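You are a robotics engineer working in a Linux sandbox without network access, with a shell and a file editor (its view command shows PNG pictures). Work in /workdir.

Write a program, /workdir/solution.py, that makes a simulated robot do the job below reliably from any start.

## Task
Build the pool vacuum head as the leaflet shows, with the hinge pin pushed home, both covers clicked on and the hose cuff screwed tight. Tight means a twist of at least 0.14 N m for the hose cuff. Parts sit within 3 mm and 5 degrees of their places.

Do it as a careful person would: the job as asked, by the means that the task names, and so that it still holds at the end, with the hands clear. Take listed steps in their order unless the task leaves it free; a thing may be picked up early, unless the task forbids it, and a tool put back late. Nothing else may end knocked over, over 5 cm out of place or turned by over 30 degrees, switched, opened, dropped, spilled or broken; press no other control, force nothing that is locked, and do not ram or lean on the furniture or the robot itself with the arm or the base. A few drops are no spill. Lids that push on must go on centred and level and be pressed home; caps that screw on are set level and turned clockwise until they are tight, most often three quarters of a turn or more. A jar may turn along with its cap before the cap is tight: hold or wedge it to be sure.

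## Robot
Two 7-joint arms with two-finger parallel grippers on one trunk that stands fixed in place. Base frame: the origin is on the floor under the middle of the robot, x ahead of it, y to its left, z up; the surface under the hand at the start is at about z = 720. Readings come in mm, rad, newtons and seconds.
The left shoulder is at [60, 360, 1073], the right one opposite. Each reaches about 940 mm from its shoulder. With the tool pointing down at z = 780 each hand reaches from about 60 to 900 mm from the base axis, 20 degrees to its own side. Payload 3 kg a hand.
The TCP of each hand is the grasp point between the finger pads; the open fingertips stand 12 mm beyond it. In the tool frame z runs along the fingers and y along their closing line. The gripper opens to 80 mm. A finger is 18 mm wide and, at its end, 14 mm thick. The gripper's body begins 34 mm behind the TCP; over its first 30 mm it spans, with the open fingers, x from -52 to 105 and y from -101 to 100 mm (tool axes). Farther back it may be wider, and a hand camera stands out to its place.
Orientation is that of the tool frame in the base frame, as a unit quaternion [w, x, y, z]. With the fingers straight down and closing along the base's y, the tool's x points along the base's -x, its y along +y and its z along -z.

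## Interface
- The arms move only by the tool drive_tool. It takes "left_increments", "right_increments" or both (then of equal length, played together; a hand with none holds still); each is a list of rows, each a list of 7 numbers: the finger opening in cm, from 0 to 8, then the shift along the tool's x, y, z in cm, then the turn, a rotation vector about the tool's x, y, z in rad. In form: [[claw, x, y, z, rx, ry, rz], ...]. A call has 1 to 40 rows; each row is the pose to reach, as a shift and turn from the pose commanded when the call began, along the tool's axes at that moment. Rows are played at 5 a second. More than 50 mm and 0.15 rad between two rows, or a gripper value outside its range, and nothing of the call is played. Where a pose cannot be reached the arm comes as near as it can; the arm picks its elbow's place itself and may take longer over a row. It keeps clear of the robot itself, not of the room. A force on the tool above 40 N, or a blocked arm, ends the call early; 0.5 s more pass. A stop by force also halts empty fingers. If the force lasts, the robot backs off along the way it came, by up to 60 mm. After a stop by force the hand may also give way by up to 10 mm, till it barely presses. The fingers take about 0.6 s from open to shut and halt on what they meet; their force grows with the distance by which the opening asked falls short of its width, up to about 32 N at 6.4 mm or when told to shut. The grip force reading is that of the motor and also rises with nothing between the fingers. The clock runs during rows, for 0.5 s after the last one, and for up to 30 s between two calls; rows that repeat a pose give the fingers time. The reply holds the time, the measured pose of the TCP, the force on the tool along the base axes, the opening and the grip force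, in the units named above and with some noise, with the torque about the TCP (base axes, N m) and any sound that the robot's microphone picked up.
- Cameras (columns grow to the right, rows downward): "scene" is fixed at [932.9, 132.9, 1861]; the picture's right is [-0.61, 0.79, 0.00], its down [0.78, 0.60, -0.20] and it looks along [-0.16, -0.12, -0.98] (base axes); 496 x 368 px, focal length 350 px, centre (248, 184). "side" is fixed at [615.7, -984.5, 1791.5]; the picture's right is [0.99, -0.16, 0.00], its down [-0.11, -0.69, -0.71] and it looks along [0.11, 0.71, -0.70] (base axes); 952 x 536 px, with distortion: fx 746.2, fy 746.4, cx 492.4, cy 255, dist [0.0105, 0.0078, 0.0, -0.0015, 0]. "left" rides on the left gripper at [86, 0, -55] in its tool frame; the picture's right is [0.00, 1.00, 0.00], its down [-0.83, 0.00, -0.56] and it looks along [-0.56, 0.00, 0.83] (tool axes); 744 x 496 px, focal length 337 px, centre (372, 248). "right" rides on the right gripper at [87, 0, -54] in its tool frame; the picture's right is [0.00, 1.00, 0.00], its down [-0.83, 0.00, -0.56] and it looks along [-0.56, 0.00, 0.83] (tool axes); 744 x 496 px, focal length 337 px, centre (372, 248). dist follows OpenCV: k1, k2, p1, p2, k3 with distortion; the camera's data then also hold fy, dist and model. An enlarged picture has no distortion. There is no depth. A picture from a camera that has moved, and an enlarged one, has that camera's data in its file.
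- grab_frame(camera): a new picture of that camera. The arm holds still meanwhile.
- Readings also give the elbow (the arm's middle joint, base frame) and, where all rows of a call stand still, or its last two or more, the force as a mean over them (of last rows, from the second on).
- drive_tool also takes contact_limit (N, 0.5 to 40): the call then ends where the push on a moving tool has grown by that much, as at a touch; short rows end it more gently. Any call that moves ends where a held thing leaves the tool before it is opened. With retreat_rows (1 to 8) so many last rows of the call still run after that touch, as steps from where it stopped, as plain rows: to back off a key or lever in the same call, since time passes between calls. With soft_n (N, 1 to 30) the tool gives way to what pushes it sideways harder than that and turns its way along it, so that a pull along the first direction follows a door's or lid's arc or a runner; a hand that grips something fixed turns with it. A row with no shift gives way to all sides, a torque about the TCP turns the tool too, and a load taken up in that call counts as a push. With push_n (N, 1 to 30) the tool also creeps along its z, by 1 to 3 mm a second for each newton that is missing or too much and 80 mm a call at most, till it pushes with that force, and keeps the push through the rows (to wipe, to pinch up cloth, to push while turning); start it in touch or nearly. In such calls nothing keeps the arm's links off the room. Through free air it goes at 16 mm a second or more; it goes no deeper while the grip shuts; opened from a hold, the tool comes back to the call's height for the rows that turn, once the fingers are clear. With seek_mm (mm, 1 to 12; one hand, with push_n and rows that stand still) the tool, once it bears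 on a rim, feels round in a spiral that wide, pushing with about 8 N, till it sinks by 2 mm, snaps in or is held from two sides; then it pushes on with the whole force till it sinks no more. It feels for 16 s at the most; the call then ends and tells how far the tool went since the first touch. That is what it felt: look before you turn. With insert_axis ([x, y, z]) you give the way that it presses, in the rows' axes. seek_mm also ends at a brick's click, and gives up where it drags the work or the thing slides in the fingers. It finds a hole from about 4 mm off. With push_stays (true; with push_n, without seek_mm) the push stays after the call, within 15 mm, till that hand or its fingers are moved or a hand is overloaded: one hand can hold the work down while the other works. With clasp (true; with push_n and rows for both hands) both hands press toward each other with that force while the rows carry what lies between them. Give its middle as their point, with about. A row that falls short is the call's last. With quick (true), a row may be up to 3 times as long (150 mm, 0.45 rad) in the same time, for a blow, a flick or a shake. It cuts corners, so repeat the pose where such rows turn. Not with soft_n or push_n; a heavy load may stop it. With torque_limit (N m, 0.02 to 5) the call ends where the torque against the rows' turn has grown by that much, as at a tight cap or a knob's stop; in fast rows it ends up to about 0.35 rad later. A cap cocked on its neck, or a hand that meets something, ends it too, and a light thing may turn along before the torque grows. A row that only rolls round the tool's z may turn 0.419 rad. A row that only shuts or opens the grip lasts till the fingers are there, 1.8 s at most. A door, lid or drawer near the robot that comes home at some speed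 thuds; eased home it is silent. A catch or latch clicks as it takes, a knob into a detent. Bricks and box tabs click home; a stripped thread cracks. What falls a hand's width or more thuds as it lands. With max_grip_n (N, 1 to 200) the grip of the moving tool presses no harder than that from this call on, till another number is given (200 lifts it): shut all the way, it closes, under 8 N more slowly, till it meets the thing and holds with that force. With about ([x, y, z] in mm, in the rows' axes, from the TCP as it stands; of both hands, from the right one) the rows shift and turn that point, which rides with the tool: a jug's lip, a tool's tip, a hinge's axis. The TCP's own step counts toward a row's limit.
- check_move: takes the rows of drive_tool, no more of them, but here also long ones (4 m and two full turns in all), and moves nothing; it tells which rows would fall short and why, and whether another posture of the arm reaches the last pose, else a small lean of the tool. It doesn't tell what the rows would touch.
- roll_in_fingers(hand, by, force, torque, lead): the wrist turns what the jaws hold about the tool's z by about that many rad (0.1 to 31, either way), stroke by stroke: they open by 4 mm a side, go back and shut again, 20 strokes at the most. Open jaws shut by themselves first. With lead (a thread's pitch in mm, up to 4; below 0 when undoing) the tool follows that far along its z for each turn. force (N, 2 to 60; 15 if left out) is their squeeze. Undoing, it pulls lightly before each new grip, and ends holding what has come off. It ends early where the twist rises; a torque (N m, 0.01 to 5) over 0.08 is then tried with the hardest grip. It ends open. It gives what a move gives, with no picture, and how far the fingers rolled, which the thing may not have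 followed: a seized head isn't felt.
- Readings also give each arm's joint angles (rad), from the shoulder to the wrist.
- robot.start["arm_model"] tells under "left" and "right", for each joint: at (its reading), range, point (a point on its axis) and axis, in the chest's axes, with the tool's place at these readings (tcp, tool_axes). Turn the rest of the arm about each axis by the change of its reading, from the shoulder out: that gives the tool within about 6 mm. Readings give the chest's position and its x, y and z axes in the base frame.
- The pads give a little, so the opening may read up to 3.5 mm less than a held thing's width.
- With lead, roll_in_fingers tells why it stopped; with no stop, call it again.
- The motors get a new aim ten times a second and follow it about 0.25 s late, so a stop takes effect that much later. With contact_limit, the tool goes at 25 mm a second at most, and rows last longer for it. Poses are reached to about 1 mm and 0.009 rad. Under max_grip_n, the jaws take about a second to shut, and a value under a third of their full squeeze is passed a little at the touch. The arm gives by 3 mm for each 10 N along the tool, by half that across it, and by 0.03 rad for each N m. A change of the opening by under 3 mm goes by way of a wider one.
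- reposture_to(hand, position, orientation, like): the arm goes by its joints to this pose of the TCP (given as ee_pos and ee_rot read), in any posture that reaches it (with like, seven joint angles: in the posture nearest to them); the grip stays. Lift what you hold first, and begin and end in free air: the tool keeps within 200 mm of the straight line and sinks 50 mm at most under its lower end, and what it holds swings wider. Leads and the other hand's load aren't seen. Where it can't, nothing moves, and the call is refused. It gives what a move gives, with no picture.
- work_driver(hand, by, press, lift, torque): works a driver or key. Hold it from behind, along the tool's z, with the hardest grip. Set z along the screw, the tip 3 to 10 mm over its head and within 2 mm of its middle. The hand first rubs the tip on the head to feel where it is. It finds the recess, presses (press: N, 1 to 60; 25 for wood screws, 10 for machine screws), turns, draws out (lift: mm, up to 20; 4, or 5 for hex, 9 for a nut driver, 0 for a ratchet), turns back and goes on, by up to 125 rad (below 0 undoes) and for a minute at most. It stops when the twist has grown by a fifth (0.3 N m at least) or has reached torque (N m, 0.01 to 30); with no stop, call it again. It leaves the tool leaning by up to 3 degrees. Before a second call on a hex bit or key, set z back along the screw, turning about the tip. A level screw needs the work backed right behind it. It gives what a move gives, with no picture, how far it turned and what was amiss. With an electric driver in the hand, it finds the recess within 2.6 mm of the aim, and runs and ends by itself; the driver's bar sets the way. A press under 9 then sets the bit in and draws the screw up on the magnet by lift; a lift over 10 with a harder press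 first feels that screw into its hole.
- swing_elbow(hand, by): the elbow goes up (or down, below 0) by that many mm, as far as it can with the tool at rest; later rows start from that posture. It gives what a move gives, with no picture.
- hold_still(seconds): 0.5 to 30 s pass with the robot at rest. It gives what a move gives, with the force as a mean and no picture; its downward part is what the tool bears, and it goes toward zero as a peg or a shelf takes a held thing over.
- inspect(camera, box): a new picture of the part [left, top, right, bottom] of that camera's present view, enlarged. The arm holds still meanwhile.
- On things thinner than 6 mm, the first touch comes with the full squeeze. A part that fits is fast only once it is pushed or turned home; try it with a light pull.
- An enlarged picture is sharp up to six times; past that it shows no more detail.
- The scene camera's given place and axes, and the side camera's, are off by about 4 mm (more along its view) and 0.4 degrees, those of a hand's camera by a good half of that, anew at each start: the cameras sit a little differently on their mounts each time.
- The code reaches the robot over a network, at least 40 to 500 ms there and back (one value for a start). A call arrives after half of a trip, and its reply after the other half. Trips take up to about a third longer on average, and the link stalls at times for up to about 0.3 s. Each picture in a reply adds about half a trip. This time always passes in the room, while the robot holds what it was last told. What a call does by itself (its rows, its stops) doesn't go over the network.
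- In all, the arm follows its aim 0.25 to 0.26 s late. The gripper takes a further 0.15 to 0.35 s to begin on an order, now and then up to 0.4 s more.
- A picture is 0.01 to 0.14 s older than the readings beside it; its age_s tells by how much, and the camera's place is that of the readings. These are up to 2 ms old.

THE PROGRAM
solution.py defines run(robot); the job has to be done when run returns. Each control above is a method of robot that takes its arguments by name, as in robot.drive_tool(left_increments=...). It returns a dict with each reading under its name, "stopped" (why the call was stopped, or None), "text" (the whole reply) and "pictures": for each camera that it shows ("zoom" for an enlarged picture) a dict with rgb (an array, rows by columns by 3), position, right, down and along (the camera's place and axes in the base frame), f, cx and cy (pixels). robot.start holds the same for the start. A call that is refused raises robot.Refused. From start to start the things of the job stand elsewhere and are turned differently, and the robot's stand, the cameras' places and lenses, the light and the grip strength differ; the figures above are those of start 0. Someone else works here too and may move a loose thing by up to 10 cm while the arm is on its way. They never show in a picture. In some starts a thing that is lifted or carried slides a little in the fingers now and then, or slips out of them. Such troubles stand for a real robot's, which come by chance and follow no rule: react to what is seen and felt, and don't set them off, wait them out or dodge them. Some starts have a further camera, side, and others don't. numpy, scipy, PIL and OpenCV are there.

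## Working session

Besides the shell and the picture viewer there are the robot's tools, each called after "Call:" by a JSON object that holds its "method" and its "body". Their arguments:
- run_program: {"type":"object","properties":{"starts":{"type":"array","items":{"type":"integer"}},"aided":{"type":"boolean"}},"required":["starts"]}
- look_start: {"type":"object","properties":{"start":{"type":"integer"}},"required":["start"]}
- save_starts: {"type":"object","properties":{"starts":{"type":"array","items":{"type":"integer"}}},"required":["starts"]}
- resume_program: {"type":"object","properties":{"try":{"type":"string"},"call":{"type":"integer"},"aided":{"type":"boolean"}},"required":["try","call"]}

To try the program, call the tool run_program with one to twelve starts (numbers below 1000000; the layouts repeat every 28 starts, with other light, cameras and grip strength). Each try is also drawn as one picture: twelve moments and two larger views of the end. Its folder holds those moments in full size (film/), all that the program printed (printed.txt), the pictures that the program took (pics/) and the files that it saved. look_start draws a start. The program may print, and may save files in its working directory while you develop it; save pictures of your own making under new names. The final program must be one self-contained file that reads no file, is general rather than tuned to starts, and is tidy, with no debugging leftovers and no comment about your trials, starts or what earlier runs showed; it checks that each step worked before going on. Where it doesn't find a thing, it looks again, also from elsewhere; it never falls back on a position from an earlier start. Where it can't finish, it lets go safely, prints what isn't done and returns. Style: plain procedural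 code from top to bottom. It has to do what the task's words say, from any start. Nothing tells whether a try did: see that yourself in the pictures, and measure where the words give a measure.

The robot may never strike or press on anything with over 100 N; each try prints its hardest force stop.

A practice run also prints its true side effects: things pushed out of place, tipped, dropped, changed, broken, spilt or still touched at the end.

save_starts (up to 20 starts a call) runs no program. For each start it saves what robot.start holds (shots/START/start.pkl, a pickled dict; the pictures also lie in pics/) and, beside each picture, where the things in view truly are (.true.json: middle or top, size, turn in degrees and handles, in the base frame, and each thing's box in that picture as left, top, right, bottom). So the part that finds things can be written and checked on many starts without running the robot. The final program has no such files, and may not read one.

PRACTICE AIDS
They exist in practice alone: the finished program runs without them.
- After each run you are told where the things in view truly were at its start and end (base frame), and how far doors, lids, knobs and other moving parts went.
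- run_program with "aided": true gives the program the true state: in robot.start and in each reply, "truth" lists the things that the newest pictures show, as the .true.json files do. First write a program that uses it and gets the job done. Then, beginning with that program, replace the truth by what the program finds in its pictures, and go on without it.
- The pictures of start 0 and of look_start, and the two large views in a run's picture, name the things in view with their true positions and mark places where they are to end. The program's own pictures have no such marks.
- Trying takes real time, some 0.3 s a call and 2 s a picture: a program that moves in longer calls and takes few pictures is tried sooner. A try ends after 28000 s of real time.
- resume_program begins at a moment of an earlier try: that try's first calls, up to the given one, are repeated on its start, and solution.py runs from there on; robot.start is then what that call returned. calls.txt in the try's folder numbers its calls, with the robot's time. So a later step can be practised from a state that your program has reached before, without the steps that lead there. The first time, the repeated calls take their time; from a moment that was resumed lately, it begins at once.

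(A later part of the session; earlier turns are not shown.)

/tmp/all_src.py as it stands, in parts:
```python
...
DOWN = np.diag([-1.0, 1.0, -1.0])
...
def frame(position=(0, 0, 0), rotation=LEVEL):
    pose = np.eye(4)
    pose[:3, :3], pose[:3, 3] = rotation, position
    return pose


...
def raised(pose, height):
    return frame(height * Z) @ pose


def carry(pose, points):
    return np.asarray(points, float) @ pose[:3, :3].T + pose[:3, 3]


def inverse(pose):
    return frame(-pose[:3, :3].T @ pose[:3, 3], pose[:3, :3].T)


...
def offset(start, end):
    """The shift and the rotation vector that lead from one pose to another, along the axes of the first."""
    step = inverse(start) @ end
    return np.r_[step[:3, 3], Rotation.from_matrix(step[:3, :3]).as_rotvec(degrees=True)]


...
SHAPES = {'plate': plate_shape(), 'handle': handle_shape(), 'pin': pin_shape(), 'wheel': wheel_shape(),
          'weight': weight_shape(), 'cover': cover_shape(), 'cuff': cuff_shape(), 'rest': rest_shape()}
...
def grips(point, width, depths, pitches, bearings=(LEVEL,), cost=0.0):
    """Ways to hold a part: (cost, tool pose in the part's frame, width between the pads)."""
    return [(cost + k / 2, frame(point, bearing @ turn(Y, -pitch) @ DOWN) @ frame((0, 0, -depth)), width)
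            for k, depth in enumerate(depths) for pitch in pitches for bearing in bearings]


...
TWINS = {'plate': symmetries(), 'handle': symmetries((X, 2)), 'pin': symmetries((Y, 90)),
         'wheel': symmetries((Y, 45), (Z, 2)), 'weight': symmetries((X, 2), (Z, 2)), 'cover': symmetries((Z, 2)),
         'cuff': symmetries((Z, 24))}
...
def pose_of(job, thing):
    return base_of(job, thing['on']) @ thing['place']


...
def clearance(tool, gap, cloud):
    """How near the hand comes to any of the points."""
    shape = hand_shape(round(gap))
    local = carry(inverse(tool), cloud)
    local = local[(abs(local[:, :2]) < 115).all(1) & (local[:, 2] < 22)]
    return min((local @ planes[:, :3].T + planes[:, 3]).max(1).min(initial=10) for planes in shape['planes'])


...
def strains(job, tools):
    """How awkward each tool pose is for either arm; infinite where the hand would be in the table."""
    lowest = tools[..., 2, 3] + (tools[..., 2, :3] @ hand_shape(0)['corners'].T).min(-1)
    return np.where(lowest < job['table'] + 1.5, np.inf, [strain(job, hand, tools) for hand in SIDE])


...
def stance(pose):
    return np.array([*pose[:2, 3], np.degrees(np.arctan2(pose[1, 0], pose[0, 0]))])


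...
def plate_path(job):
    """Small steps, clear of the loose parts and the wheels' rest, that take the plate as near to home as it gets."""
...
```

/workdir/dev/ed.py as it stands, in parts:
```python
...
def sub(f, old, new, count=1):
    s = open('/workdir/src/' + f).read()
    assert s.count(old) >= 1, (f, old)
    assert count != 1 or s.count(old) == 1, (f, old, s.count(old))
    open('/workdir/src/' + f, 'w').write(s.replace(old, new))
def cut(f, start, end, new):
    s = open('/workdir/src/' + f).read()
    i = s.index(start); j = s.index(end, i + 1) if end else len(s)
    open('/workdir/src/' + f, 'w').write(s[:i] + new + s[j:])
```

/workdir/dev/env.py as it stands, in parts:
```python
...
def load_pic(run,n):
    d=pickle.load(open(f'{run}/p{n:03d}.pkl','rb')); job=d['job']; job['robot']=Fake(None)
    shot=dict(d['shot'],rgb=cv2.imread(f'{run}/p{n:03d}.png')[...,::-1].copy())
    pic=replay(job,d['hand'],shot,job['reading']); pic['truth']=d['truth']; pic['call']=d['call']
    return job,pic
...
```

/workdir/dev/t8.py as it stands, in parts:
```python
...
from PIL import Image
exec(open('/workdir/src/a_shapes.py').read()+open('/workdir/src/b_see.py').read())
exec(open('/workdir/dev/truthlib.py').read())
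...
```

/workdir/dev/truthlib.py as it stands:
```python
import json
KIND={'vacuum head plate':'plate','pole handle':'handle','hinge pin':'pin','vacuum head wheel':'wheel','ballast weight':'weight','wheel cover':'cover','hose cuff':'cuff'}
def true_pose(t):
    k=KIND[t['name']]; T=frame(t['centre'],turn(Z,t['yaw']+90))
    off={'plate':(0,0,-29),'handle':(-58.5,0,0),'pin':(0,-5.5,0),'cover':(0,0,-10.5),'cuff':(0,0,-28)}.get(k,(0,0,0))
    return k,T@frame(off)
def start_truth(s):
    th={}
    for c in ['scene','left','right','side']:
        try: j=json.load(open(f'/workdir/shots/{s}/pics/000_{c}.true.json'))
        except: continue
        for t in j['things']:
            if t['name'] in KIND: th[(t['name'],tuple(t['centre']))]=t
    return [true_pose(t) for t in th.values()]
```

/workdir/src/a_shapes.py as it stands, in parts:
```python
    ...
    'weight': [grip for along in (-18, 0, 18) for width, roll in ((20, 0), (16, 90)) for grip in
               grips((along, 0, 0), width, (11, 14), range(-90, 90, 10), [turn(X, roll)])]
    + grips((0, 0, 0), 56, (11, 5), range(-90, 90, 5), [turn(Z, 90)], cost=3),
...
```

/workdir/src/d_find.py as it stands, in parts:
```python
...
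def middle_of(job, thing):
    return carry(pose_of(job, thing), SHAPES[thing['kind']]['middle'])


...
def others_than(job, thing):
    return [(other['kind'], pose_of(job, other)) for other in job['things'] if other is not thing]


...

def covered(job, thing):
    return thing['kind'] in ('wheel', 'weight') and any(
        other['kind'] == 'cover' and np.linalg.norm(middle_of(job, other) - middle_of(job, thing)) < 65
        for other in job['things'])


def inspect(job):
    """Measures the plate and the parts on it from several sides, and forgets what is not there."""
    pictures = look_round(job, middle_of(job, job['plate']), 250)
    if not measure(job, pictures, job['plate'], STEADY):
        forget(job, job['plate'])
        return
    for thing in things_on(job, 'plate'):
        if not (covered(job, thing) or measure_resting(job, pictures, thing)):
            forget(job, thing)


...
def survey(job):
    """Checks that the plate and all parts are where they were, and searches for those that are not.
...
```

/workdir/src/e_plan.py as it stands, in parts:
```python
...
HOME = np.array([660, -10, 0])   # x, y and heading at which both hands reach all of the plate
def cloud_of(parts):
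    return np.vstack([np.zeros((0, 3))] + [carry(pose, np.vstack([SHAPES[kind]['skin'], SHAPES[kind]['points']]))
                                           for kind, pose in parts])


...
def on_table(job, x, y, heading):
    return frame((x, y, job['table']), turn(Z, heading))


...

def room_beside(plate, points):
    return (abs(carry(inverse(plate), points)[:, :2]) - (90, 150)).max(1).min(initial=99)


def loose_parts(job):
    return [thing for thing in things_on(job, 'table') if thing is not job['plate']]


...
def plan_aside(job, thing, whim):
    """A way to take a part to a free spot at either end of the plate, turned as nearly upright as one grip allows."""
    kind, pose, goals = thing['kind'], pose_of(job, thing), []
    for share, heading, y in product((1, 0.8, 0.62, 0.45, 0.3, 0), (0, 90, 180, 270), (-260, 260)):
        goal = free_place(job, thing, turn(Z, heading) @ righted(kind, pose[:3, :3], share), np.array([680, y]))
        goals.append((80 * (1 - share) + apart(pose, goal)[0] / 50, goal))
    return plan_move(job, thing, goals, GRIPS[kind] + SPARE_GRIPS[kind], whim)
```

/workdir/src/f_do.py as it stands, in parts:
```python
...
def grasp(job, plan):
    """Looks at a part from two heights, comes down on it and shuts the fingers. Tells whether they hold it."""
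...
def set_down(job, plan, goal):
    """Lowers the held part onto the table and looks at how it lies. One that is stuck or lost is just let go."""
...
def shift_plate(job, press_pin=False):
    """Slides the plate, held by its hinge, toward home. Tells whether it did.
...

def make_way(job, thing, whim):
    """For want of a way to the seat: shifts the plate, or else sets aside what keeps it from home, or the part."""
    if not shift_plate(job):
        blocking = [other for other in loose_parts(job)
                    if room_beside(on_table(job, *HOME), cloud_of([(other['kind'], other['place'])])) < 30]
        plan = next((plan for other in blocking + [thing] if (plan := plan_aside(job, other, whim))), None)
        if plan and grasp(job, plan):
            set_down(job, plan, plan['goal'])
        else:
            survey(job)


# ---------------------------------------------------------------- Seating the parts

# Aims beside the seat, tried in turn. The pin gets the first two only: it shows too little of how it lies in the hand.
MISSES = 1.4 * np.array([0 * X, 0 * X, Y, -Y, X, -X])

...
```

```bash
cd /workdir && cat src/b_see.py
```

```text
# ---------------------------------------------------------------- Seeing

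CONTRAST = np.array([[0.3, 0.5, 0.2], [0.8, 0, -0.8], [-0.5, 1, -0.5]], np.float32)
TONE = np.array([[1, 0, -1], [-0.5, 1, -0.5], [1 / 3, 1 / 3, 1 / 3]], np.float32)   # warm, green, bright
GREY = ('handle', 'wheel', 'weight', 'cuff')
WORK_AREA = rectangle(545, 1010, -520, 560, 0)
BEVEL = 0.6   # the parts' edges are rounded, so that even close by they show no more exactly than this


def headroom(points, table):
    """How far points are above the table, and above the leaflet and stock that stand behind the parts."""
    x, y, z = np.moveaxis(points, -1, 0)
    return z - table - 1.4 * np.maximum(x - np.where(abs(y - 50) < 290, 940, 1000), 0)


def tool_pose(reading, hand):
    return frame(reading[hand + '_ee_pos'], Rotation.from_quat(np.roll(reading[hand + '_ee_rot'], -1)).as_matrix())


def listed_camera(shot):
    return frame(shot['position'], Rotation.from_matrix(np.c_[shot['right'], shot['down'], shot['along']]).as_matrix())


def take_picture(job, hand):
    """A new picture: where it was taken from, and which pixels have which part's colour."""
    shot = job['robot'].grab_frame(camera=hand)['pictures'][hand]
    rgb, tool = shot['rgb'].astype(np.float32), listed_camera(shot) @ inverse(job['listed mount'][hand])
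    job['tool'][hand] = tool
    picture = {'hand': hand, 'tool': tool, 'camera': tool @ job['mount'][hand], 'f': shot['f'],
               'centre': np.array([shot['cx'], shot['cy']]) - 0.5, 'size': np.array(rgb.shape[1::-1]),
               'gripper': hand_shape(round(job['reading'][hand + '_finger_gap']) + 3),
               'colour': cv2.GaussianBlur(rgb @ CONTRAST.T, (0, 0), 0.7)}
    tone = np.log(cv2.GaussianBlur(rgb, (0, 0), 0.8) + 4) @ TONE.T
    pixels = np.stack(np.meshgrid(*map(np.arange, picture['size'])), -1)
    ground = on_level(picture, pixels, job['table'])
    picture['area'] = ((ground > WORK_AREA[0]) & (ground < WORK_AREA[2]))[..., :2].all(-1)
    picture['area'] &= cv2.dilate(outline(picture, picture['gripper'], tool, 4), np.ones((7, 7))) == 0
    picture['open area'] = picture['area'] & (headroom(ground, job['table']) > -10)
    if hand not in job['wood']:
        job['wood'][hand] = np.median(tone[picture['area']], axis=0)
    warm, green, bright = np.moveaxis(tone - job['wood'][hand], -1, 0)
    wood = picture['area'] & (abs(warm) < 0.1) & (abs(green) < 0.1)
    bright = bright - (np.median(bright[wood]) if wood.mean() > 0.03 else 0)
    blue, yellow, red = warm < -0.95, (warm > 0.2) & (green > 0.14), (warm > -0.1) & (green < -0.17)
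    plain = ~(blue | yellow | red)
    grey = plain & ((warm < -0.15) | (warm < -0.05) & (bright < -0.6))
    picture['sure'] = {'plate': blue, 'cover': yellow, 'pin': red, 'cuff': grey, 'wheel': grey,
                       'weight': grey & (bright < 0.35), 'handle': grey & (bright > -0.4)}
    picture['maybe'] = {**dict.fromkeys(GREY, plain), 'plate': warm < -0.7, 'cover': yellow, 'pin': red}
    return picture


def project(picture, points):
    seen = (points - picture['camera'][:3, 3]) @ picture['camera'][:3, :3]
    return seen[..., :2] / np.maximum(seen[..., 2:], 1.0) * picture['f'] + picture['centre']


def on_level(picture, pixels, height):
    """Where the rays through these pixels meet a level plane."""
    slopes = (pixels - picture['centre']) / picture['f']
    rays = slopes @ picture['camera'][:3, :2].T + picture['camera'][:3, 2]
    eye = picture['camera'][:3, 3]
    return eye + rays * (height - eye[2]) / np.minimum(rays[..., 2:], -1e-3)


def outline(picture, shape, pose, pieces=None):
    image = np.zeros(picture['size'][::-1], np.uint8)
    for corners in shape['hulls'][:pieces]:
        pixels = (project(picture, carry(pose, corners)) * 8).round().astype(np.int32)
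        cv2.fillConvexPoly(image, cv2.convexHull(pixels), 1, shift=3)
    return image


def hidden(shape, pose, eye, points, margin, pieces=None):
    """Which points a shape, grown by the margin, hides from the eye."""
    back = inverse(pose)
    eye = carry(back, eye)
    rays = carry(back, points) - eye
    near = np.linalg.norm(np.cross(unit(rays), shape['middle'] - eye), axis=1) < shape['radius'] + 2
    behind = np.zeros(len(points), bool)
    for planes in shape['planes'][:pieces] if near.any() else ():
        rate = planes[:, :3] @ rays[near].T
        cut = (margin - planes[:, :3] @ eye - planes[:, 3])[:, None] / np.where(rate == 0, 1e-12, rate)
        way_in, way_out = np.where(rate < 0, cut, 0).max(0), np.where(rate >= 0, cut, 1).min(0)
        behind[near] |= np.maximum(way_in, 0) < np.minimum(way_out, 1)
    return behind


def in_sight(picture, points, others):
    """Which points lie in the picture with neither the gripper nor another thing before them."""
    pixels, eye = project(picture, points), picture['camera'][:3, 3]
    keep = ((pixels > 4) & (pixels < picture['size'] - 5)).all(1)
    keep[keep] = ~hidden(picture['gripper'], picture['tool'], eye, points[keep], 1.0, 4)
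    for kind, pose in others:
        keep[keep] = ~hidden(SHAPES[kind], pose, eye, points[keep], 0.5)
    return keep


def visible_edges(picture, kind, pose, others):
    """Points and tangents, in the part's frame, of the creases and outlines that the picture should show."""
    shape, eye = SHAPES[kind], carry(inverse(pose), picture['camera'][:3, 3])
    edges = {'spacing': shape['spacing'], 'points': [], 'tangents': []}
    for a, b, r0, r1 in shape['cones']:
        axis = unit(b - a)
        along = (eye - a) @ axis
        across = eye - a - along * axis
        cosine = (r0 + (r1 - r0) * along / np.linalg.norm(b - a)) / (np.linalg.norm(across) + 1e-9)
        for sign in (-1, 1) if abs(cosine) < 0.98 else ():
            out = cosine * unit(across) + sign * np.sqrt(1 - cosine ** 2) * np.cross(axis, unit(across))
            add_line(edges, a + r0 * out, b + r1 * out)
    points, tangents = (np.vstack([shape[key], *edges[key]]) for key in ('points', 'tangents'))
    keep = abs(np.sum(unit(points - eye) * tangents, 1)) < 0.95
    keep[keep] = in_sight(picture, carry(pose, points[keep]), others)
    keep[keep] = ~hidden(shape, np.eye(4), eye, points[keep], -0.12)
    return points[keep], tangents[keep]


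def edge_motion(picture, pose, centre, points, tangents):
    """The edge points' pixels and normals, and how far each moves along its normal as the part or the camera moves.

    The part moves along and about the axes of the centre frame; the camera along and about its own.
    """
    places, camera = carry(pose, points), picture['camera']
    pixels = project(picture, places)
    normals = unit(project(picture, carry(pose, points + 0.1 * tangents)) - pixels)[:, ::-1] * (1, -1)
    pull = np.stack([np.sum((project(picture, places + 0.01 * axis) - pixels) * normals, 1) * 100 for axis in LEVEL], 1)
    rates = [np.c_[pull @ about[:3, :3], np.radians(np.cross(places - about[:3, 3], pull)) @ about[:3, :3]]
             for about in (centre, camera)]
    return pixels, normals, rates[0], -rates[1]


def edge_strength(picture, kind, pixels, normals, offsets):
    """The contrast at these offsets along each normal, where the part's colour is close by."""
    pitch = offsets[1] - offsets[0]
    spots = (pixels[:, None] + offsets[:, None] * normals[:, None]).astype(np.float32)
    along = (normals[:, None, ::-1] * (1, -1)).astype(np.float32)
    profile = sum(cv2.remap(picture['colour'], spots + slide * along, None, cv2.INTER_LINEAR,
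                            borderMode=cv2.BORDER_REPLICATE) for slide in range(-2, 3)) / 5
    rise = gaussian_filter1d(profile, 0.6 / pitch + 0.2, axis=1, order=1, mode='nearest') / pitch
    allowed = cv2.dilate(picture['maybe'][kind].astype(np.uint8), np.ones((5, 5)))
    return np.linalg.norm(rise, axis=2) / (profile[..., 0] + 30) * cv2.remap(allowed, spots, None, cv2.INTER_NEAREST)


def crests(strength):
    """How clear an edge each local maximum of the contrast is, from 0 to 1."""
    top = (strength >= np.roll(strength, 1, 1)) & (strength > np.roll(strength, -1, 1))
    top[:, [0, -1]] = False
    return top * np.clip((strength - 0.01) / (strength + 0.03), 0, 1)


def nearest_edges(picture, kind, pixels, normals, reach):
    """For each model point: how far off along its normal the likeliest edge is, and how clear that is."""
    offsets = np.arange(-reach - 2, reach + 2.1, 0.5)
    strength = edge_strength(picture, kind, pixels, normals, offsets)
    clear = crests(strength)
    best = (clear * np.exp(-(offsets / reach) ** 2)).argmax(1).clip(1, len(offsets) - 2)
    rows = np.arange(len(best))
    left, top, right = (strength[rows, best + k] for k in (-1, 0, 1))
    fine = np.clip((right - left) / np.maximum(2 * top - left - right, 1e-9), -1, 1) / 4
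    return offsets[best] + fine, clear[rows, best]


def centre_frame(kind, pose, axes):
    return frame(carry(pose, SHAPES[kind]['middle']), axes)


def untwisted(kind, pose, like):
    """A round part's pose, turned about its own axis so that it is nearest to another."""
    if kind not in AXES:
        return pose
    old, new = like[:3, :3] @ AXES[kind], pose[:3, :3] @ AXES[kind]
    angle = np.degrees(np.arctan2(np.linalg.norm(np.cross(old, new)), old @ new))
    return frame(pose[:3, 3], turn(unit(np.cross(old, new)), angle) @ like[:3, :3])


def slide_to_edges(pictures, kind, pose, spread, others, axes):
    """Tries many poses within the spread, from coarse to fine, and keeps the one with the most edges under it."""
    chance = np.random.default_rng(0)
    for scale in (1, 0.4, 0.15):
        steps = np.vstack([np.zeros(6), chance.normal(size=(2000, 6))])
        merit = -0.004 * scale * np.sum(steps ** 2, 1)
        steps = steps * spread * scale
        centre = centre_frame(kind, pose, axes)
        for picture in pictures:
            points, tangents = visible_edges(picture, kind, pose, others)
            if len(points) > 10:
                some = chance.permutation(len(points))[:400]
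                pixels, normals, rates, _ = edge_motion(picture, pose, centre, points[some], tangents[some])
                moves = steps @ rates.T
                reach = int(np.clip(3 * moves.std(), 4, 60))
                clear = crests(edge_strength(picture, kind, pixels, normals, np.arange(-reach, reach + 1.0)))
                blur = max(0.8, reach / 16)
                clear = np.minimum(gaussian_filter1d(clear, blur, axis=1) * 2.5 * blur, 1)
                merit += clear[np.arange(len(some)), (moves.round().astype(int) + reach).clip(0, 2 * reach)].mean(1)
        pose = nudged(centre, steps[merit.argmax()]) @ inverse(centre) @ pose
    return pose


def fit_edges(pictures, kind, pose, spread, others, axes=LEVEL, mount_spread=(1e-4,) * 6):
    """Fits a part's pose, and if asked the camera's mount, to the pictures' edges. Also gives the share that match.

    The spread tells how far off the pose may be, along and about the given axes.
    """
    first = pose
    pose = slide_to_edges(pictures, kind, pose, np.array(spread), others, axes)
    stiffness = 1 / np.r_[spread, mount_spread] ** 2
    for reach in (4, 3, 2, 2):
        centre = centre_frame(kind, pose, axes)
        moved = np.r_[offset(centre_frame(kind, first, axes), pose @ inverse(first) @ centre_frame(kind, first, axes)),
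                      np.zeros(6)]
        rows = [np.zeros((0, 14))]
        for picture in pictures:
            points, tangents = visible_edges(picture, kind, pose, others)
            if len(points):
                pixels, normals, *rates = edge_motion(picture, pose, centre, points, tangents)
                grain = max(1, BEVEL * picture['f'] / np.linalg.norm(centre[:3, 3] - picture['camera'][:3, 3]))
                gaps, clear = nearest_edges(picture, kind, pixels, normals, round(reach * grain))
                rows.append(np.c_[np.column_stack([*rates, gaps]) / grain, clear])
        rows = np.vstack(rows)
        if len(rows) < 20:
            return first, 0.0
        rates, gaps, clear, step = rows[:, :12], rows[:, 12], rows[:, 13], np.zeros(12)
        for _ in range(6):
            trust = 0.3 * clear / (1 + (4 * (gaps - rates @ step) / reach) ** 2)
            step = np.linalg.solve((rates.T * trust) @ rates + np.diag(stiffness),
                                   (rates.T * trust) @ gaps - stiffness * moved)
        pose = nudged(centre, step[:6]) @ inverse(centre) @ pose
        for picture in pictures:
            picture['camera'] = nudged(picture['camera'], step[6:])
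    return untwisted(kind, pose, first), np.mean((abs(gaps - rates @ step) < 1.0) & (clear > 0.15))


def colour_share(picture, kind, pose, others):
    """The share of the part's visible surface that may have its colour in the picture."""
    points = carry(pose, SHAPES[kind]['skin'][:300])
    pixels = project(picture, points[in_sight(picture, points, others)]).round().astype(int)
    return picture['maybe'][kind][pixels[:, 1], pixels[:, 0]].mean() if len(pixels) > 10 else 0.0


def resting(kind, rotation, spot, floor):
    """The part's pose when it lies on a floor, turned like this, with its middle over the spot."""
    shape = SHAPES[kind]
    lowest = 0 if kind == 'plate' else (shape['corners'] @ rotation[2]).min()
    return frame([*(spot[:2] - rotation[:2] @ shape['middle']), floor - lowest], rotation)


def guess_poses(picture, kind, mask, floor):
    """Slides the outline of the part, lying level, over the patches of a mask. Gives (match, pose) where it fits."""
    shape, guesses = SHAPES[kind], []
    lying = [resting(kind, turn(Z, yaw), np.zeros(2), floor) for yaw in range(0, PERIODS[kind], 10)]
    middles = [carry(pose, shape['middle']) for pose in lying]
    mask = cv2.morphologyEx(mask.astype(np.uint8), cv2.MORPH_OPEN, np.ones((3, 3)))
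    _, labels, boxes, seeds = cv2.connectedComponentsWithStats(cv2.dilate(mask, np.ones((5, 5))))
    for label, ((x, y, wide, high, area), seed) in list(enumerate(zip(boxes, seeds)))[1:]:
        matches, pad = [], picture['size'].max()
        patch = np.pad((mask * (labels == label)).astype(np.float32), pad)
        for pose, middle in zip(lying, middles):
            drawn = outline(picture, shape, frame(on_level(picture, seed, middle[2]) - middle) @ pose)
            if not 0 < 0.4 * drawn.sum() < area:
                break
            rim = max(2, round(np.sqrt(drawn.sum()) / 8))
            grown = cv2.dilate(drawn, np.ones((2 * rim + 1,) * 2))
            left, top, w, h = cv2.boundingRect(grown)
            inside, around = (image[top:top + h, left:left + w].astype(np.float32) for image in (drawn, grown - drawn))
            left, top = pad + x + left - round(seed[0]), pad + y + top - round(seed[1])
            matches.append(cv2.matchTemplate(patch[top:top + high + h - 1, left:left + wide + w - 1],
                                             inside / inside.sum() - around / max(around.sum(), 1), cv2.TM_CCORR))
        matches = np.array(matches)
        for _ in range(6 if len(matches) else 0):
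            k, row, column = np.unravel_index(matches.argmax(), matches.shape)
            if matches[k, row, column] < 0.45:
                break
            spot = on_level(picture, np.array([x + column, y + row]), middles[k][2])
            guesses.append((matches[k, row, column], frame(spot - middles[k]) @ lying[k]))
            size = int(0.6 * shape['radius'] * picture['f'] / np.linalg.norm(spot - picture['camera'][:3, 3]))
            alike = [apart(lying[k], pose)[1] < 50 for pose in lying[:len(matches)]]
            matches[alike, max(0, row - size):row + size, max(0, column - size):column + size] = 0
    return guesses


def support(pictures, votes, points):
    """How well each set of points agrees with the pictures' votes, from -1 to 1."""
    total = 0
    for picture, vote in zip(pictures, votes):
        pixels = project(picture, points).round().astype(int)
        inside = pixels.clip(0, picture['size'] - 1)
        total = total + np.mean(vote[inside[..., 1], inside[..., 0]] * (pixels == inside).all(-1), -1)
    return total / len(pictures)


def likely_spots(pictures, votes, table, spacing):
    """The points over the table, and within reach, at which the pictures' votes meet. The likeliest comes first."""
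    near, far = WORK_AREA[0] + 20, WORK_AREA[2] - 20
    grid = np.mgrid[near[0]:far[0]:6, near[1]:far[1]:6, table + 8:table + 80:8].reshape(3, -1).T
    reach = np.hypot(grid[:, 0] - SHOULDER[0], abs(grid[:, 1]) - SHOULDER[1])
    grid, spots = grid[(headroom(grid, table) > 0) & (reach < 875)], []
    scores = support(pictures, [cv2.GaussianBlur(vote, (0, 0), 7) for vote in votes], grid[:, None])
    scores -= (grid[:, 2] - table) / 500
    while len(spots) < 5 and scores.max() > 0.05:
        spots.append(grid[scores.argmax()])
        scores[np.linalg.norm(grid - spots[-1], axis=1) < spacing] = -1
    return spots


def twin_angles(kind, rotations, like):
    """The angle from each rotation to the nearest one in which the part looks as it does in another."""
    traces = np.einsum('...ij,kij->...k', rotations, like @ TWINS[kind][:, :3, :3])
    return np.degrees(np.arccos(np.clip((traces.max(-1) - 1) / 2, -1, 1)))


def hub_contrast(picture, middles, rotations):
    """For wheels in many poses: how much paler the hub is than the tyre, on the side that faces the camera."""
    axles, out = rotations[:, :, 1], spokes(Y, 12) @ rotations.transpose(0, 2, 1)
    faces = middles + 10 * axles * np.sign(np.sum((picture['camera'][:3, 3] - middles) * axles, 1, keepdims=True))
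    hub, tyre = (support([picture], [picture['colour'][..., 0]], faces[:, None] + radius * out) for radius in (13, 19))
    return (hub - tyre) / (hub + tyre + 20)


def tumbled_poses(pictures, votes, kind, spot, table):
    """Lets many random poses near a spot climb toward the pictures' votes. Gives the best that differ."""
    shape, chance, count = SHAPES[kind], np.random.default_rng(0), 300
    points = shape['skin'][:80] - shape['middle']
    middles, rotations = spot + chance.normal(size=(count, 3)) * 10, Rotation.random(count, chance).as_matrix()
    merits = np.full(count, -9.0)
    for size in np.geomspace(1, 0.08, 120):
        new_middles = middles + chance.normal(size=(count, 3)) * size * shape['radius'] / 4
        new_rotations = turn(chance.normal(size=(count, 3)), size * 20) @ rotations
        placed = points @ new_rotations.transpose(0, 2, 1) + new_middles[:, None]
        lowest = new_middles[:, 2] + (new_rotations[:, 2] @ (shape['corners'] - shape['middle']).T).min(1)
        merit = support(pictures, votes, placed) - np.maximum(table - lowest, 0) / 20
        if kind == 'cover':   # it falls flat, and would look much the same upside down
            merit -= new_rotations[:, 2, 2] < 0.3
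        if kind == 'wheel':   # its outline is much the same from all sides
            merit += 2 * np.mean([hub_contrast(picture, new_middles, new_rotations) for picture in pictures], 0)
        better = merit > merits
        middles[better], rotations[better], merits[better] = new_middles[better], new_rotations[better], merit[better]
    poses, best = [], merits.max()
    while len(poses) < 8 and merits.max() > max(0.1, best - 0.25):
        k = merits.argmax()
        poses.append(frame(middles[k] - rotations[k] @ shape['middle'], rotations[k]))
        merits[twin_angles(kind, rotations, rotations[k]) < 20] = -9
    return poses
```

```bash
cd /workdir && cp solution.py dev/solution_038clean.py && cat dev/ed.py | head -20; cat dev/plan_all.py | head -40; python dev/why.py 038_start24 211 655,97; python dev/why.py 038_start4 30 669,-299; python dev/why.py 038_start8 63 813,-24
```

```text
import re
def sub(f, old, new, count=1):
    s = open('/workdir/src/' + f).read()
    assert s.count(old) >= 1, (f, old)
    assert count != 1 or s.count(old) == 1, (f, old, s.count(old))
    open('/workdir/src/' + f, 'w').write(s.replace(old, new))
def cut(f, start, end, new):
    s = open('/workdir/src/' + f).read()
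    i = s.index(start); j = s.index(end, i + 1) if end else len(s)
    open('/workdir/src/' + f, 'w').write(s[:i] + new + s[j:])
exec(open('/workdir/dev/env.py').read())
# planner over the 28 true layouts
for s in (map(int,sys.argv[1:]) if sys.argv[1:] else range(28)):
    st=pickle.load(open(f'shots/{s}/start.pkl','rb')); job=begin(Fake(st)); t0=time.time()
    for k,T in start_truth(s):
        th=job['plate'] if k=='plate' else {'kind':k}
        th.update(on='table',place=T); job['things'].append(th)
    if lacking(job): print(s,'lacking',lacking(job)); continue
    job['rest'] = [('rest', on_table(job, *stance(pose))) for kind, pose in others_than(job, None) if kind == 'wheel']
    out=[]
    def shift(key,force=False):
        path=plate_path(job); p=(len(path)>3 or force) and plan_move(job,job['plate'],[(0,path[-1])],GRIPS[key])
        out.append('P%s%s'%(stance(path[-1]).round().astype(int).tolist(),p and '%s%.0f'%(p['hand'][0],p['cost'])))
        if p: job['plate']['place']=path[-1]
        return bool(p)
    shift('plate')
    for kind,seats in SEATS.items():
        out.append('|'+kind[:2])
        for seat in seats:
            for attempt in range(6):
                spare=[t for t in job['things'] if t['kind']==kind and t['on']=='table']
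                goal=job['plate']['place']@frame(seat+RELEASE[kind])
                plans=[p for t in spare if (p:=plan_move(job,t,[(0,goal)],GRIPS[kind]))]
                if plans: break
                if not shift('plate' if kind in('handle','pin') else 'pinned plate'):
                    blocking = [other for other in loose_parts(job) if room_beside(on_table(job, *HOME), carry(other['place'], SHAPES[other['kind']]['corners'])) < 30]
                    p = next((p for other in blocking + spare[:1] if (p := plan_aside(job, other, 0))), None)
                    out.append('ASIDE:%s'%(p and p['thing']['kind']))
                    if not p: break
                    p['thing']['place']=p['goal']
            if not plans: out.append('NONE'); spare[0].update(on='plate',place=frame(seat)); continue
            p=min(plans,key=lambda p:p['cost']); p['thing'].update(on='plate',place=frame(seat)); out.append('%s%.0f'%(p['hand'][0],p['cost']))
        if kind=='pin': shift('pinned plate',True)
    print(s,' '.join(out),'%.0fs'%(time.time()-t0),flush=True)
weight [655.37  98.35 746.09] on plate [ -7.26 110.76  26.04   4.22 -22.41 160.54] plate [661.78 -12.5   -0.4 ]
 aside None 9
 reachable [233 150] of 1284
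 table ok 233 cloud ok 0 own ok 233 table&own 233 all 0
[[133.   19.4   0.    4.1  20.    2.4   0.  -13.8   0.  -10.    0. ]
 [131.   19.4   0.    4.1  20.   -2.4   0.  -13.8   0.   10.    0. ]
 [130.   17.9  -0.1   4.1  20.   -4.8   0.  -13.2   0.   20.    0. ]]
handle [ 669.3  -298.87  734.63] on table [ 610.81 -300.05  734.69 -164.53   -1.65    0.31] plate [660.06  -9.82   0.21]
 aside None 8
 reachable [  0 266] of 2640
 table ok 108 cloud ok 14 own ok 255 table&own 104 all 0
[[ 858.     1.9    0.6    5.3   27.   -57.     4.    -6.9   30.     0.     0. ]
 [ 876.     1.9    0.6    5.3   27.   -57.     4.    -6.9    0.    46.6 -173.9]
 [ 221.     4.4   -1.4    6.1   27.   -57.     2.8   -6.4   24.     0.     0. ]]
wheel [813.6  -24.09 738.98] on table [813.6  -24.09 738.98 -60.88 -51.75  99.43] plate [661.66  -8.67   1.33]
 aside None 5
 reachable [31 55] of 3780
 table ok 27 cloud ok 0 own ok 69 table&own 27 all 0
[[ 24.    3.1  -6.7   5.2  44.   -0.    3.5  -6.1  23.5  23.5 -87.8]
 [ 22.   10.1  -6.9   6.5  44.   -0.    5.4  -4.5  39.   39.  -83.7]
 [ 23.    6.8  -7.4   5.9  44.   -0.    4.5  -5.4  31.3  31.3 -86. ]]
```

```bash
cd /workdir && python dev/plan_all.py > dev/plan_before.txt 2>&1; python - <<'E'
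exec(open('/workdir/dev/ed.py').read())
cut('d_find.py','def covered(job, thing):','def inspect(job):','''def covered(job, thing):
    """Whether a part's middle lies under a cover."""
    middles = [carry(inverse(pose), middle_of(job, thing)) for kind, pose in others_than(job, thing) if kind == 'cover']
    return any(abs(x) < 100 and abs(y) < 60 and z < 0 for x, y, z in middles)


''')
cut('f_do.py','def make_way(job, thing, whim):','# -------','''def make_way(job, thing, whim):
    """For want of a way to the seat: shifts the plate, or sets aside what blocks that, the part, or a neighbour."""
    if shift_plate(job):
        return
    others = [other for other in loose_parts(job) if other is not thing]
    blocking = [other for other in others
                if room_beside(on_table(job, *HOME), cloud_of([(other['kind'], other['place'])])) < 30]
    near = [other for other in others if np.linalg.norm(middle_of(job, other) - middle_of(job, thing)) < 120]
    plan = next((plan for other in blocking + [thing] + near if (plan := plan_aside(job, other, whim))), None)
    if plan and grasp(job, plan):
        set_down(job, plan, plan['goal'])
    else:
        survey(job)


''')
cut('e_plan.py','def room_beside(plate, points):','def loose_parts','''def room_beside(plate, points):
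    """How far the nearest of the points is from the plate, and from where the handle reaches beyond it."""
    flat = carry(inverse(plate), points)[:, :2]
    return np.minimum((abs(flat) - (90, 150)).max(1), (abs(flat) - (115, 14)).max(1)).min(initial=99)


''')
E
sed -i 's/(abs(flat) - (115, 14))/(abs(flat - (64, 0)) - (64, 14))/' src/e_plan.py; cat dev/env.py | head -30;  python dev/plan_all.py > dev/plan_after.txt 2>&1; diff <(sed 's/ [0-9]*s$//' dev/plan_before.txt) <(sed 's/ [0-9]*s$//' dev/plan_after.txt)
```

```text
import pickle,time,json,sys,glob,os
from PIL import Image
SRC=''.join(open(f).read() for f in sorted(glob.glob('/workdir/src/[a-y]_*.py')))
exec(compile(SRC,'/tmp/all_src.py','exec')); open('/tmp/all_src.py','w').write(SRC)
exec(open('/workdir/dev/truthlib.py').read())
np.set_printoptions(suppress=True,precision=2,linewidth=200)
def given(shot): return frame(shot['position'],Rotation.from_matrix(np.c_[shot['right'],shot['down'],shot['along']]).as_matrix())
class Fake:
    def __init__(s,start): s.start=start
    def grab_frame(s,camera): return {'pictures':{camera:s.shot}}
def replay(job,hand,shot,read):
    job['robot'].shot=shot; job['reading']=read; p=take_picture(job,hand); p['rgb']=shot['rgb']; return p
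def draw(pic,things,scale=2,colors=None):
    im=cv2.resize(np.ascontiguousarray(pic['rgb']),None,fx=scale,fy=scale,interpolation=cv2.INTER_CUBIC)
    for i,t in enumerate(things):
        pts,_=visible_edges(pic,t['kind'],t['pose'],t.get('others',[]))
        c=t.get('c',(0,255,0))
        for u,v in ((project(pic,carry(t['pose'],pts))+0.5)*scale-0.5): cv2.circle(im,(int(u*8+.5),int(v*8+.5)),6,c,-1,cv2.LINE_AA,3)
        if 'label' in t and len(pts):
            u,v=project(pic,carry(t['pose'],SHAPES[t['kind']]['middle']))*scale; cv2.putText(im,t['label'],(int(u),int(v)),0,.45,(255,255,0),1,cv2.LINE_AA)
    return im
def err(kind,pose,truths):
    best=None
    m=SHAPES[kind]['middle']
    for k,T in truths:
        if k!=kind: continue
        d=carry(pose,m)-carry(T,m)
        if kind in AXES: a=np.degrees(np.arccos(min(1,abs((pose[:3,:3]@AXES[kind])@(T[:3,:3]@AXES[kind])))))
        else: a=min(apart(pose@t,T)[1] for t in TWINS[kind])
        if best is None or np.linalg.norm(d)<np.linalg.norm(best[0]): best=(d,a)
Still running in the background as job /tmp/bash_jobs.1000/29eb86ff309a (pid 8452).
```

```bash
cd /workdir && tail -n +31 /tmp/bash_jobs.1000/29eb86ff309a/stdout | cut -c1-220; cat /tmp/bash_jobs.1000/29eb86ff309a/stderr; head -3 dev/plan_after.txt
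```

```text
0 P[666, 42, 7]l2 |ha r5 |pi r4 P[661, -8, -1]r1 |wh r7 r6 r7 r7 |we l5 l6 l3 l4 |co l1 l4 |cu r0 12s
1 P[659, 9, 3]l2 |ha r1 |pi r6 P[659, -11, -1]r1 |wh r7 r7 r8 r9 |we l5 l6 l3 l3 |co l1 P[659, -11, -1]False ASIDE:cover l1 |cu r0 16s
2 P[673, 43, 9]l2 |ha r5 |pi r4 P[658, -12, -5]r1 |wh r7 r6 r6 r6 |we l4 l6 l3 l4 |co l1 l1 |cu r0 17s
```

```bash
cd /workdir && cat > /tmp/t1.py <<'E'
exec(open('/workdir/dev/env.py').read())
job,pic=load_pic('/workdir/runs/038_start24',211); at=np.array([655,97])
w=min(job['things'],key=lambda t:np.linalg.norm(middle_of(job,t)[:2]-at))
pose=pose_of(job,w)
for k,p in others_than(job,w): print(k,(carry(inverse(job['plate']['place']),carry(p,SHAPES[k]['middle']))).round())
cloud=cloud_of(job['rest']+others_than(job,w)); own=carry(pose,cloud_of([('weight',np.eye(4))]))
for depth in (11,14,16,17):
  for room in (14,7):
    ch=[g for along in (-18,-9,0,9,18) for g in grips((along,0,0),20,(depth,),range(-90,90,10))]
    holds=TWINS['weight']@np.array([c[1] for c in ch])[:,None]; tools=pose@holds; S=strains(job,tools)
    best=max((min(clearance(raised(tools[g,k],h),20+room,cloud) for h in (0,12,28,50)),g) for g,k in np.argwhere(np.isfinite(S).any(0)))
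    print(depth,room,round(best[0],1),offset(frame(rotation=DOWN),ch[best[1]][1]).round())
E
python /tmp/t1.py
```

```text
cuff [  51. -285.   27.]
cover [164. 305.  11.]
cover [193. 418.  12.]
wheel [-55. 100.  24.]
plate [-0.  0. 34.]
handle [58.  1. 47.]
pin [  0. -13.  46.]
wheel [ 55. 100.  24.]
wheel [  54. -100.   24.]
wheel [ -56. -101.   23.]
weight [   1. -130.   22.]
weight [-23. 186.   8.]
weight [-36. 221.  10.]
11 14 -0.3 [-11.   0. -11.   0.  10.   0.]
11 7 0.7 [  9.   0. -11.   0.   0.   0.]
14 14 0.3 [ -9.   0. -14.   0.   0.   0.]
14 7 1.8 [  5.   0. -13.   0. -20.   0.]
16 14 1.5 [  3.   0. -16.   0. -10.   0.]
16 7 2.8 [  5.   0. -15.   0. -20.   0.]
17 14 2.1 [  3.   0. -17.   0. -10.   0.]
17 7 3.2 [  6.   0. -16.   0. -20.   0.]
```

```bash
cd /workdir && python - <<'E'
exec(open('/workdir/dev/ed.py').read())
sub('a_shapes.py',"width, (11, 14), range(-90, 90, 10)","width, (11, 14, 17), range(-90, 90, 10)")
E
cat > /tmp/t2.py <<'E'
exec(open('/workdir/dev/env.py').read())
for run,n,at in (('038_start24',211,(655,97)),('038_start4',30,(669,-299)),('038_start8',63,(813,-24))):
    job,pic=load_pic('/workdir/runs/'+run,n)
    thing=min(job['things'],key=lambda t:np.linalg.norm(middle_of(job,t)[:2]-at))
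    path=plate_path(job); print(run,thing['kind'],'plate path',len(path),stance(path[-1]))
    if len(path)>3: job['plate']['place']=path[-1]
    others = [other for other in loose_parts(job) if other is not thing]
    near = [other for other in others if np.linalg.norm(middle_of(job, other) - middle_of(job, thing)) < 120]
    for o in [thing]+near:
        t=time.time(); p=plan_aside(job,o,0); print('  ',o['kind'],middle_of(job,o).round(),p and (p['hand'],round(p['cost']),p['goal'][:3,3].round()),round(time.time()-t))
E
python /tmp/t2.py
```

```text
038_start24 weight plate path 7 [661.78 -37.5    1.6 ]
   weight [651.  73. 746.] ('left', 11, array([660., 265., 729.])) 5
   weight [640. 174. 728.] ('left', 6, array([660., 280., 729.])) 5
038_start4 handle plate path 1 [660.06  -9.82   0.21]
   handle [ 669. -299.  735.] None 8
   cuff [ 703. -333.  748.] ('right', 2, array([ 660., -230.,  721.])) 6
   pin [ 671. -348.  731.] None 8
038_start8 wheel plate path 13 [631.66  -8.67  -0.67]
   wheel [814. -24. 739.] ('right', 24, array([ 645., -230.,  743.])) 5
```

```bash
cd /workdir && cat src/[a-y]_*.py > solution.py && awk 'length>120{print FILENAME": "FNR}' solution.py; python - <<'E'
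import ast,re
s=open('/workdir/solution.py').read(); t=ast.parse(s)
names=[n.name for n in t.body if isinstance(n,(ast.FunctionDef,ast.ClassDef))]
for n in t.body:
    if isinstance(n,ast.Assign):
        for x in ast.walk(n.targets[0]):
            if isinstance(x,ast.Name): names.append(x.id)
    if isinstance(n,(ast.Import,ast.ImportFrom)): names+= [(a.asname or a.name) for a in n.names]
print('unused',[n for n in names if len(re.findall(r'\b'+n+r'\b',s))<2])
for f in t.body:
    if isinstance(f,ast.FunctionDef):
        used={x.id for x in ast.walk(f) if isinstance(x,ast.Name) and isinstance(x.ctx,ast.Load)}
        st={x.id for x in ast.walk(f) if isinstance(x,ast.Name) and isinstance(x.ctx,ast.Store)}|{a.arg for a in f.args.args}
        if st-used-{'_'}: print(f.name,st-used-{'_'})
E
python -m pyflakes solution.py 2>&1 | head; cp solution.py dev/solution_039.py
```

```text
unused ['run']
python3.13: No module named pyflakes
```

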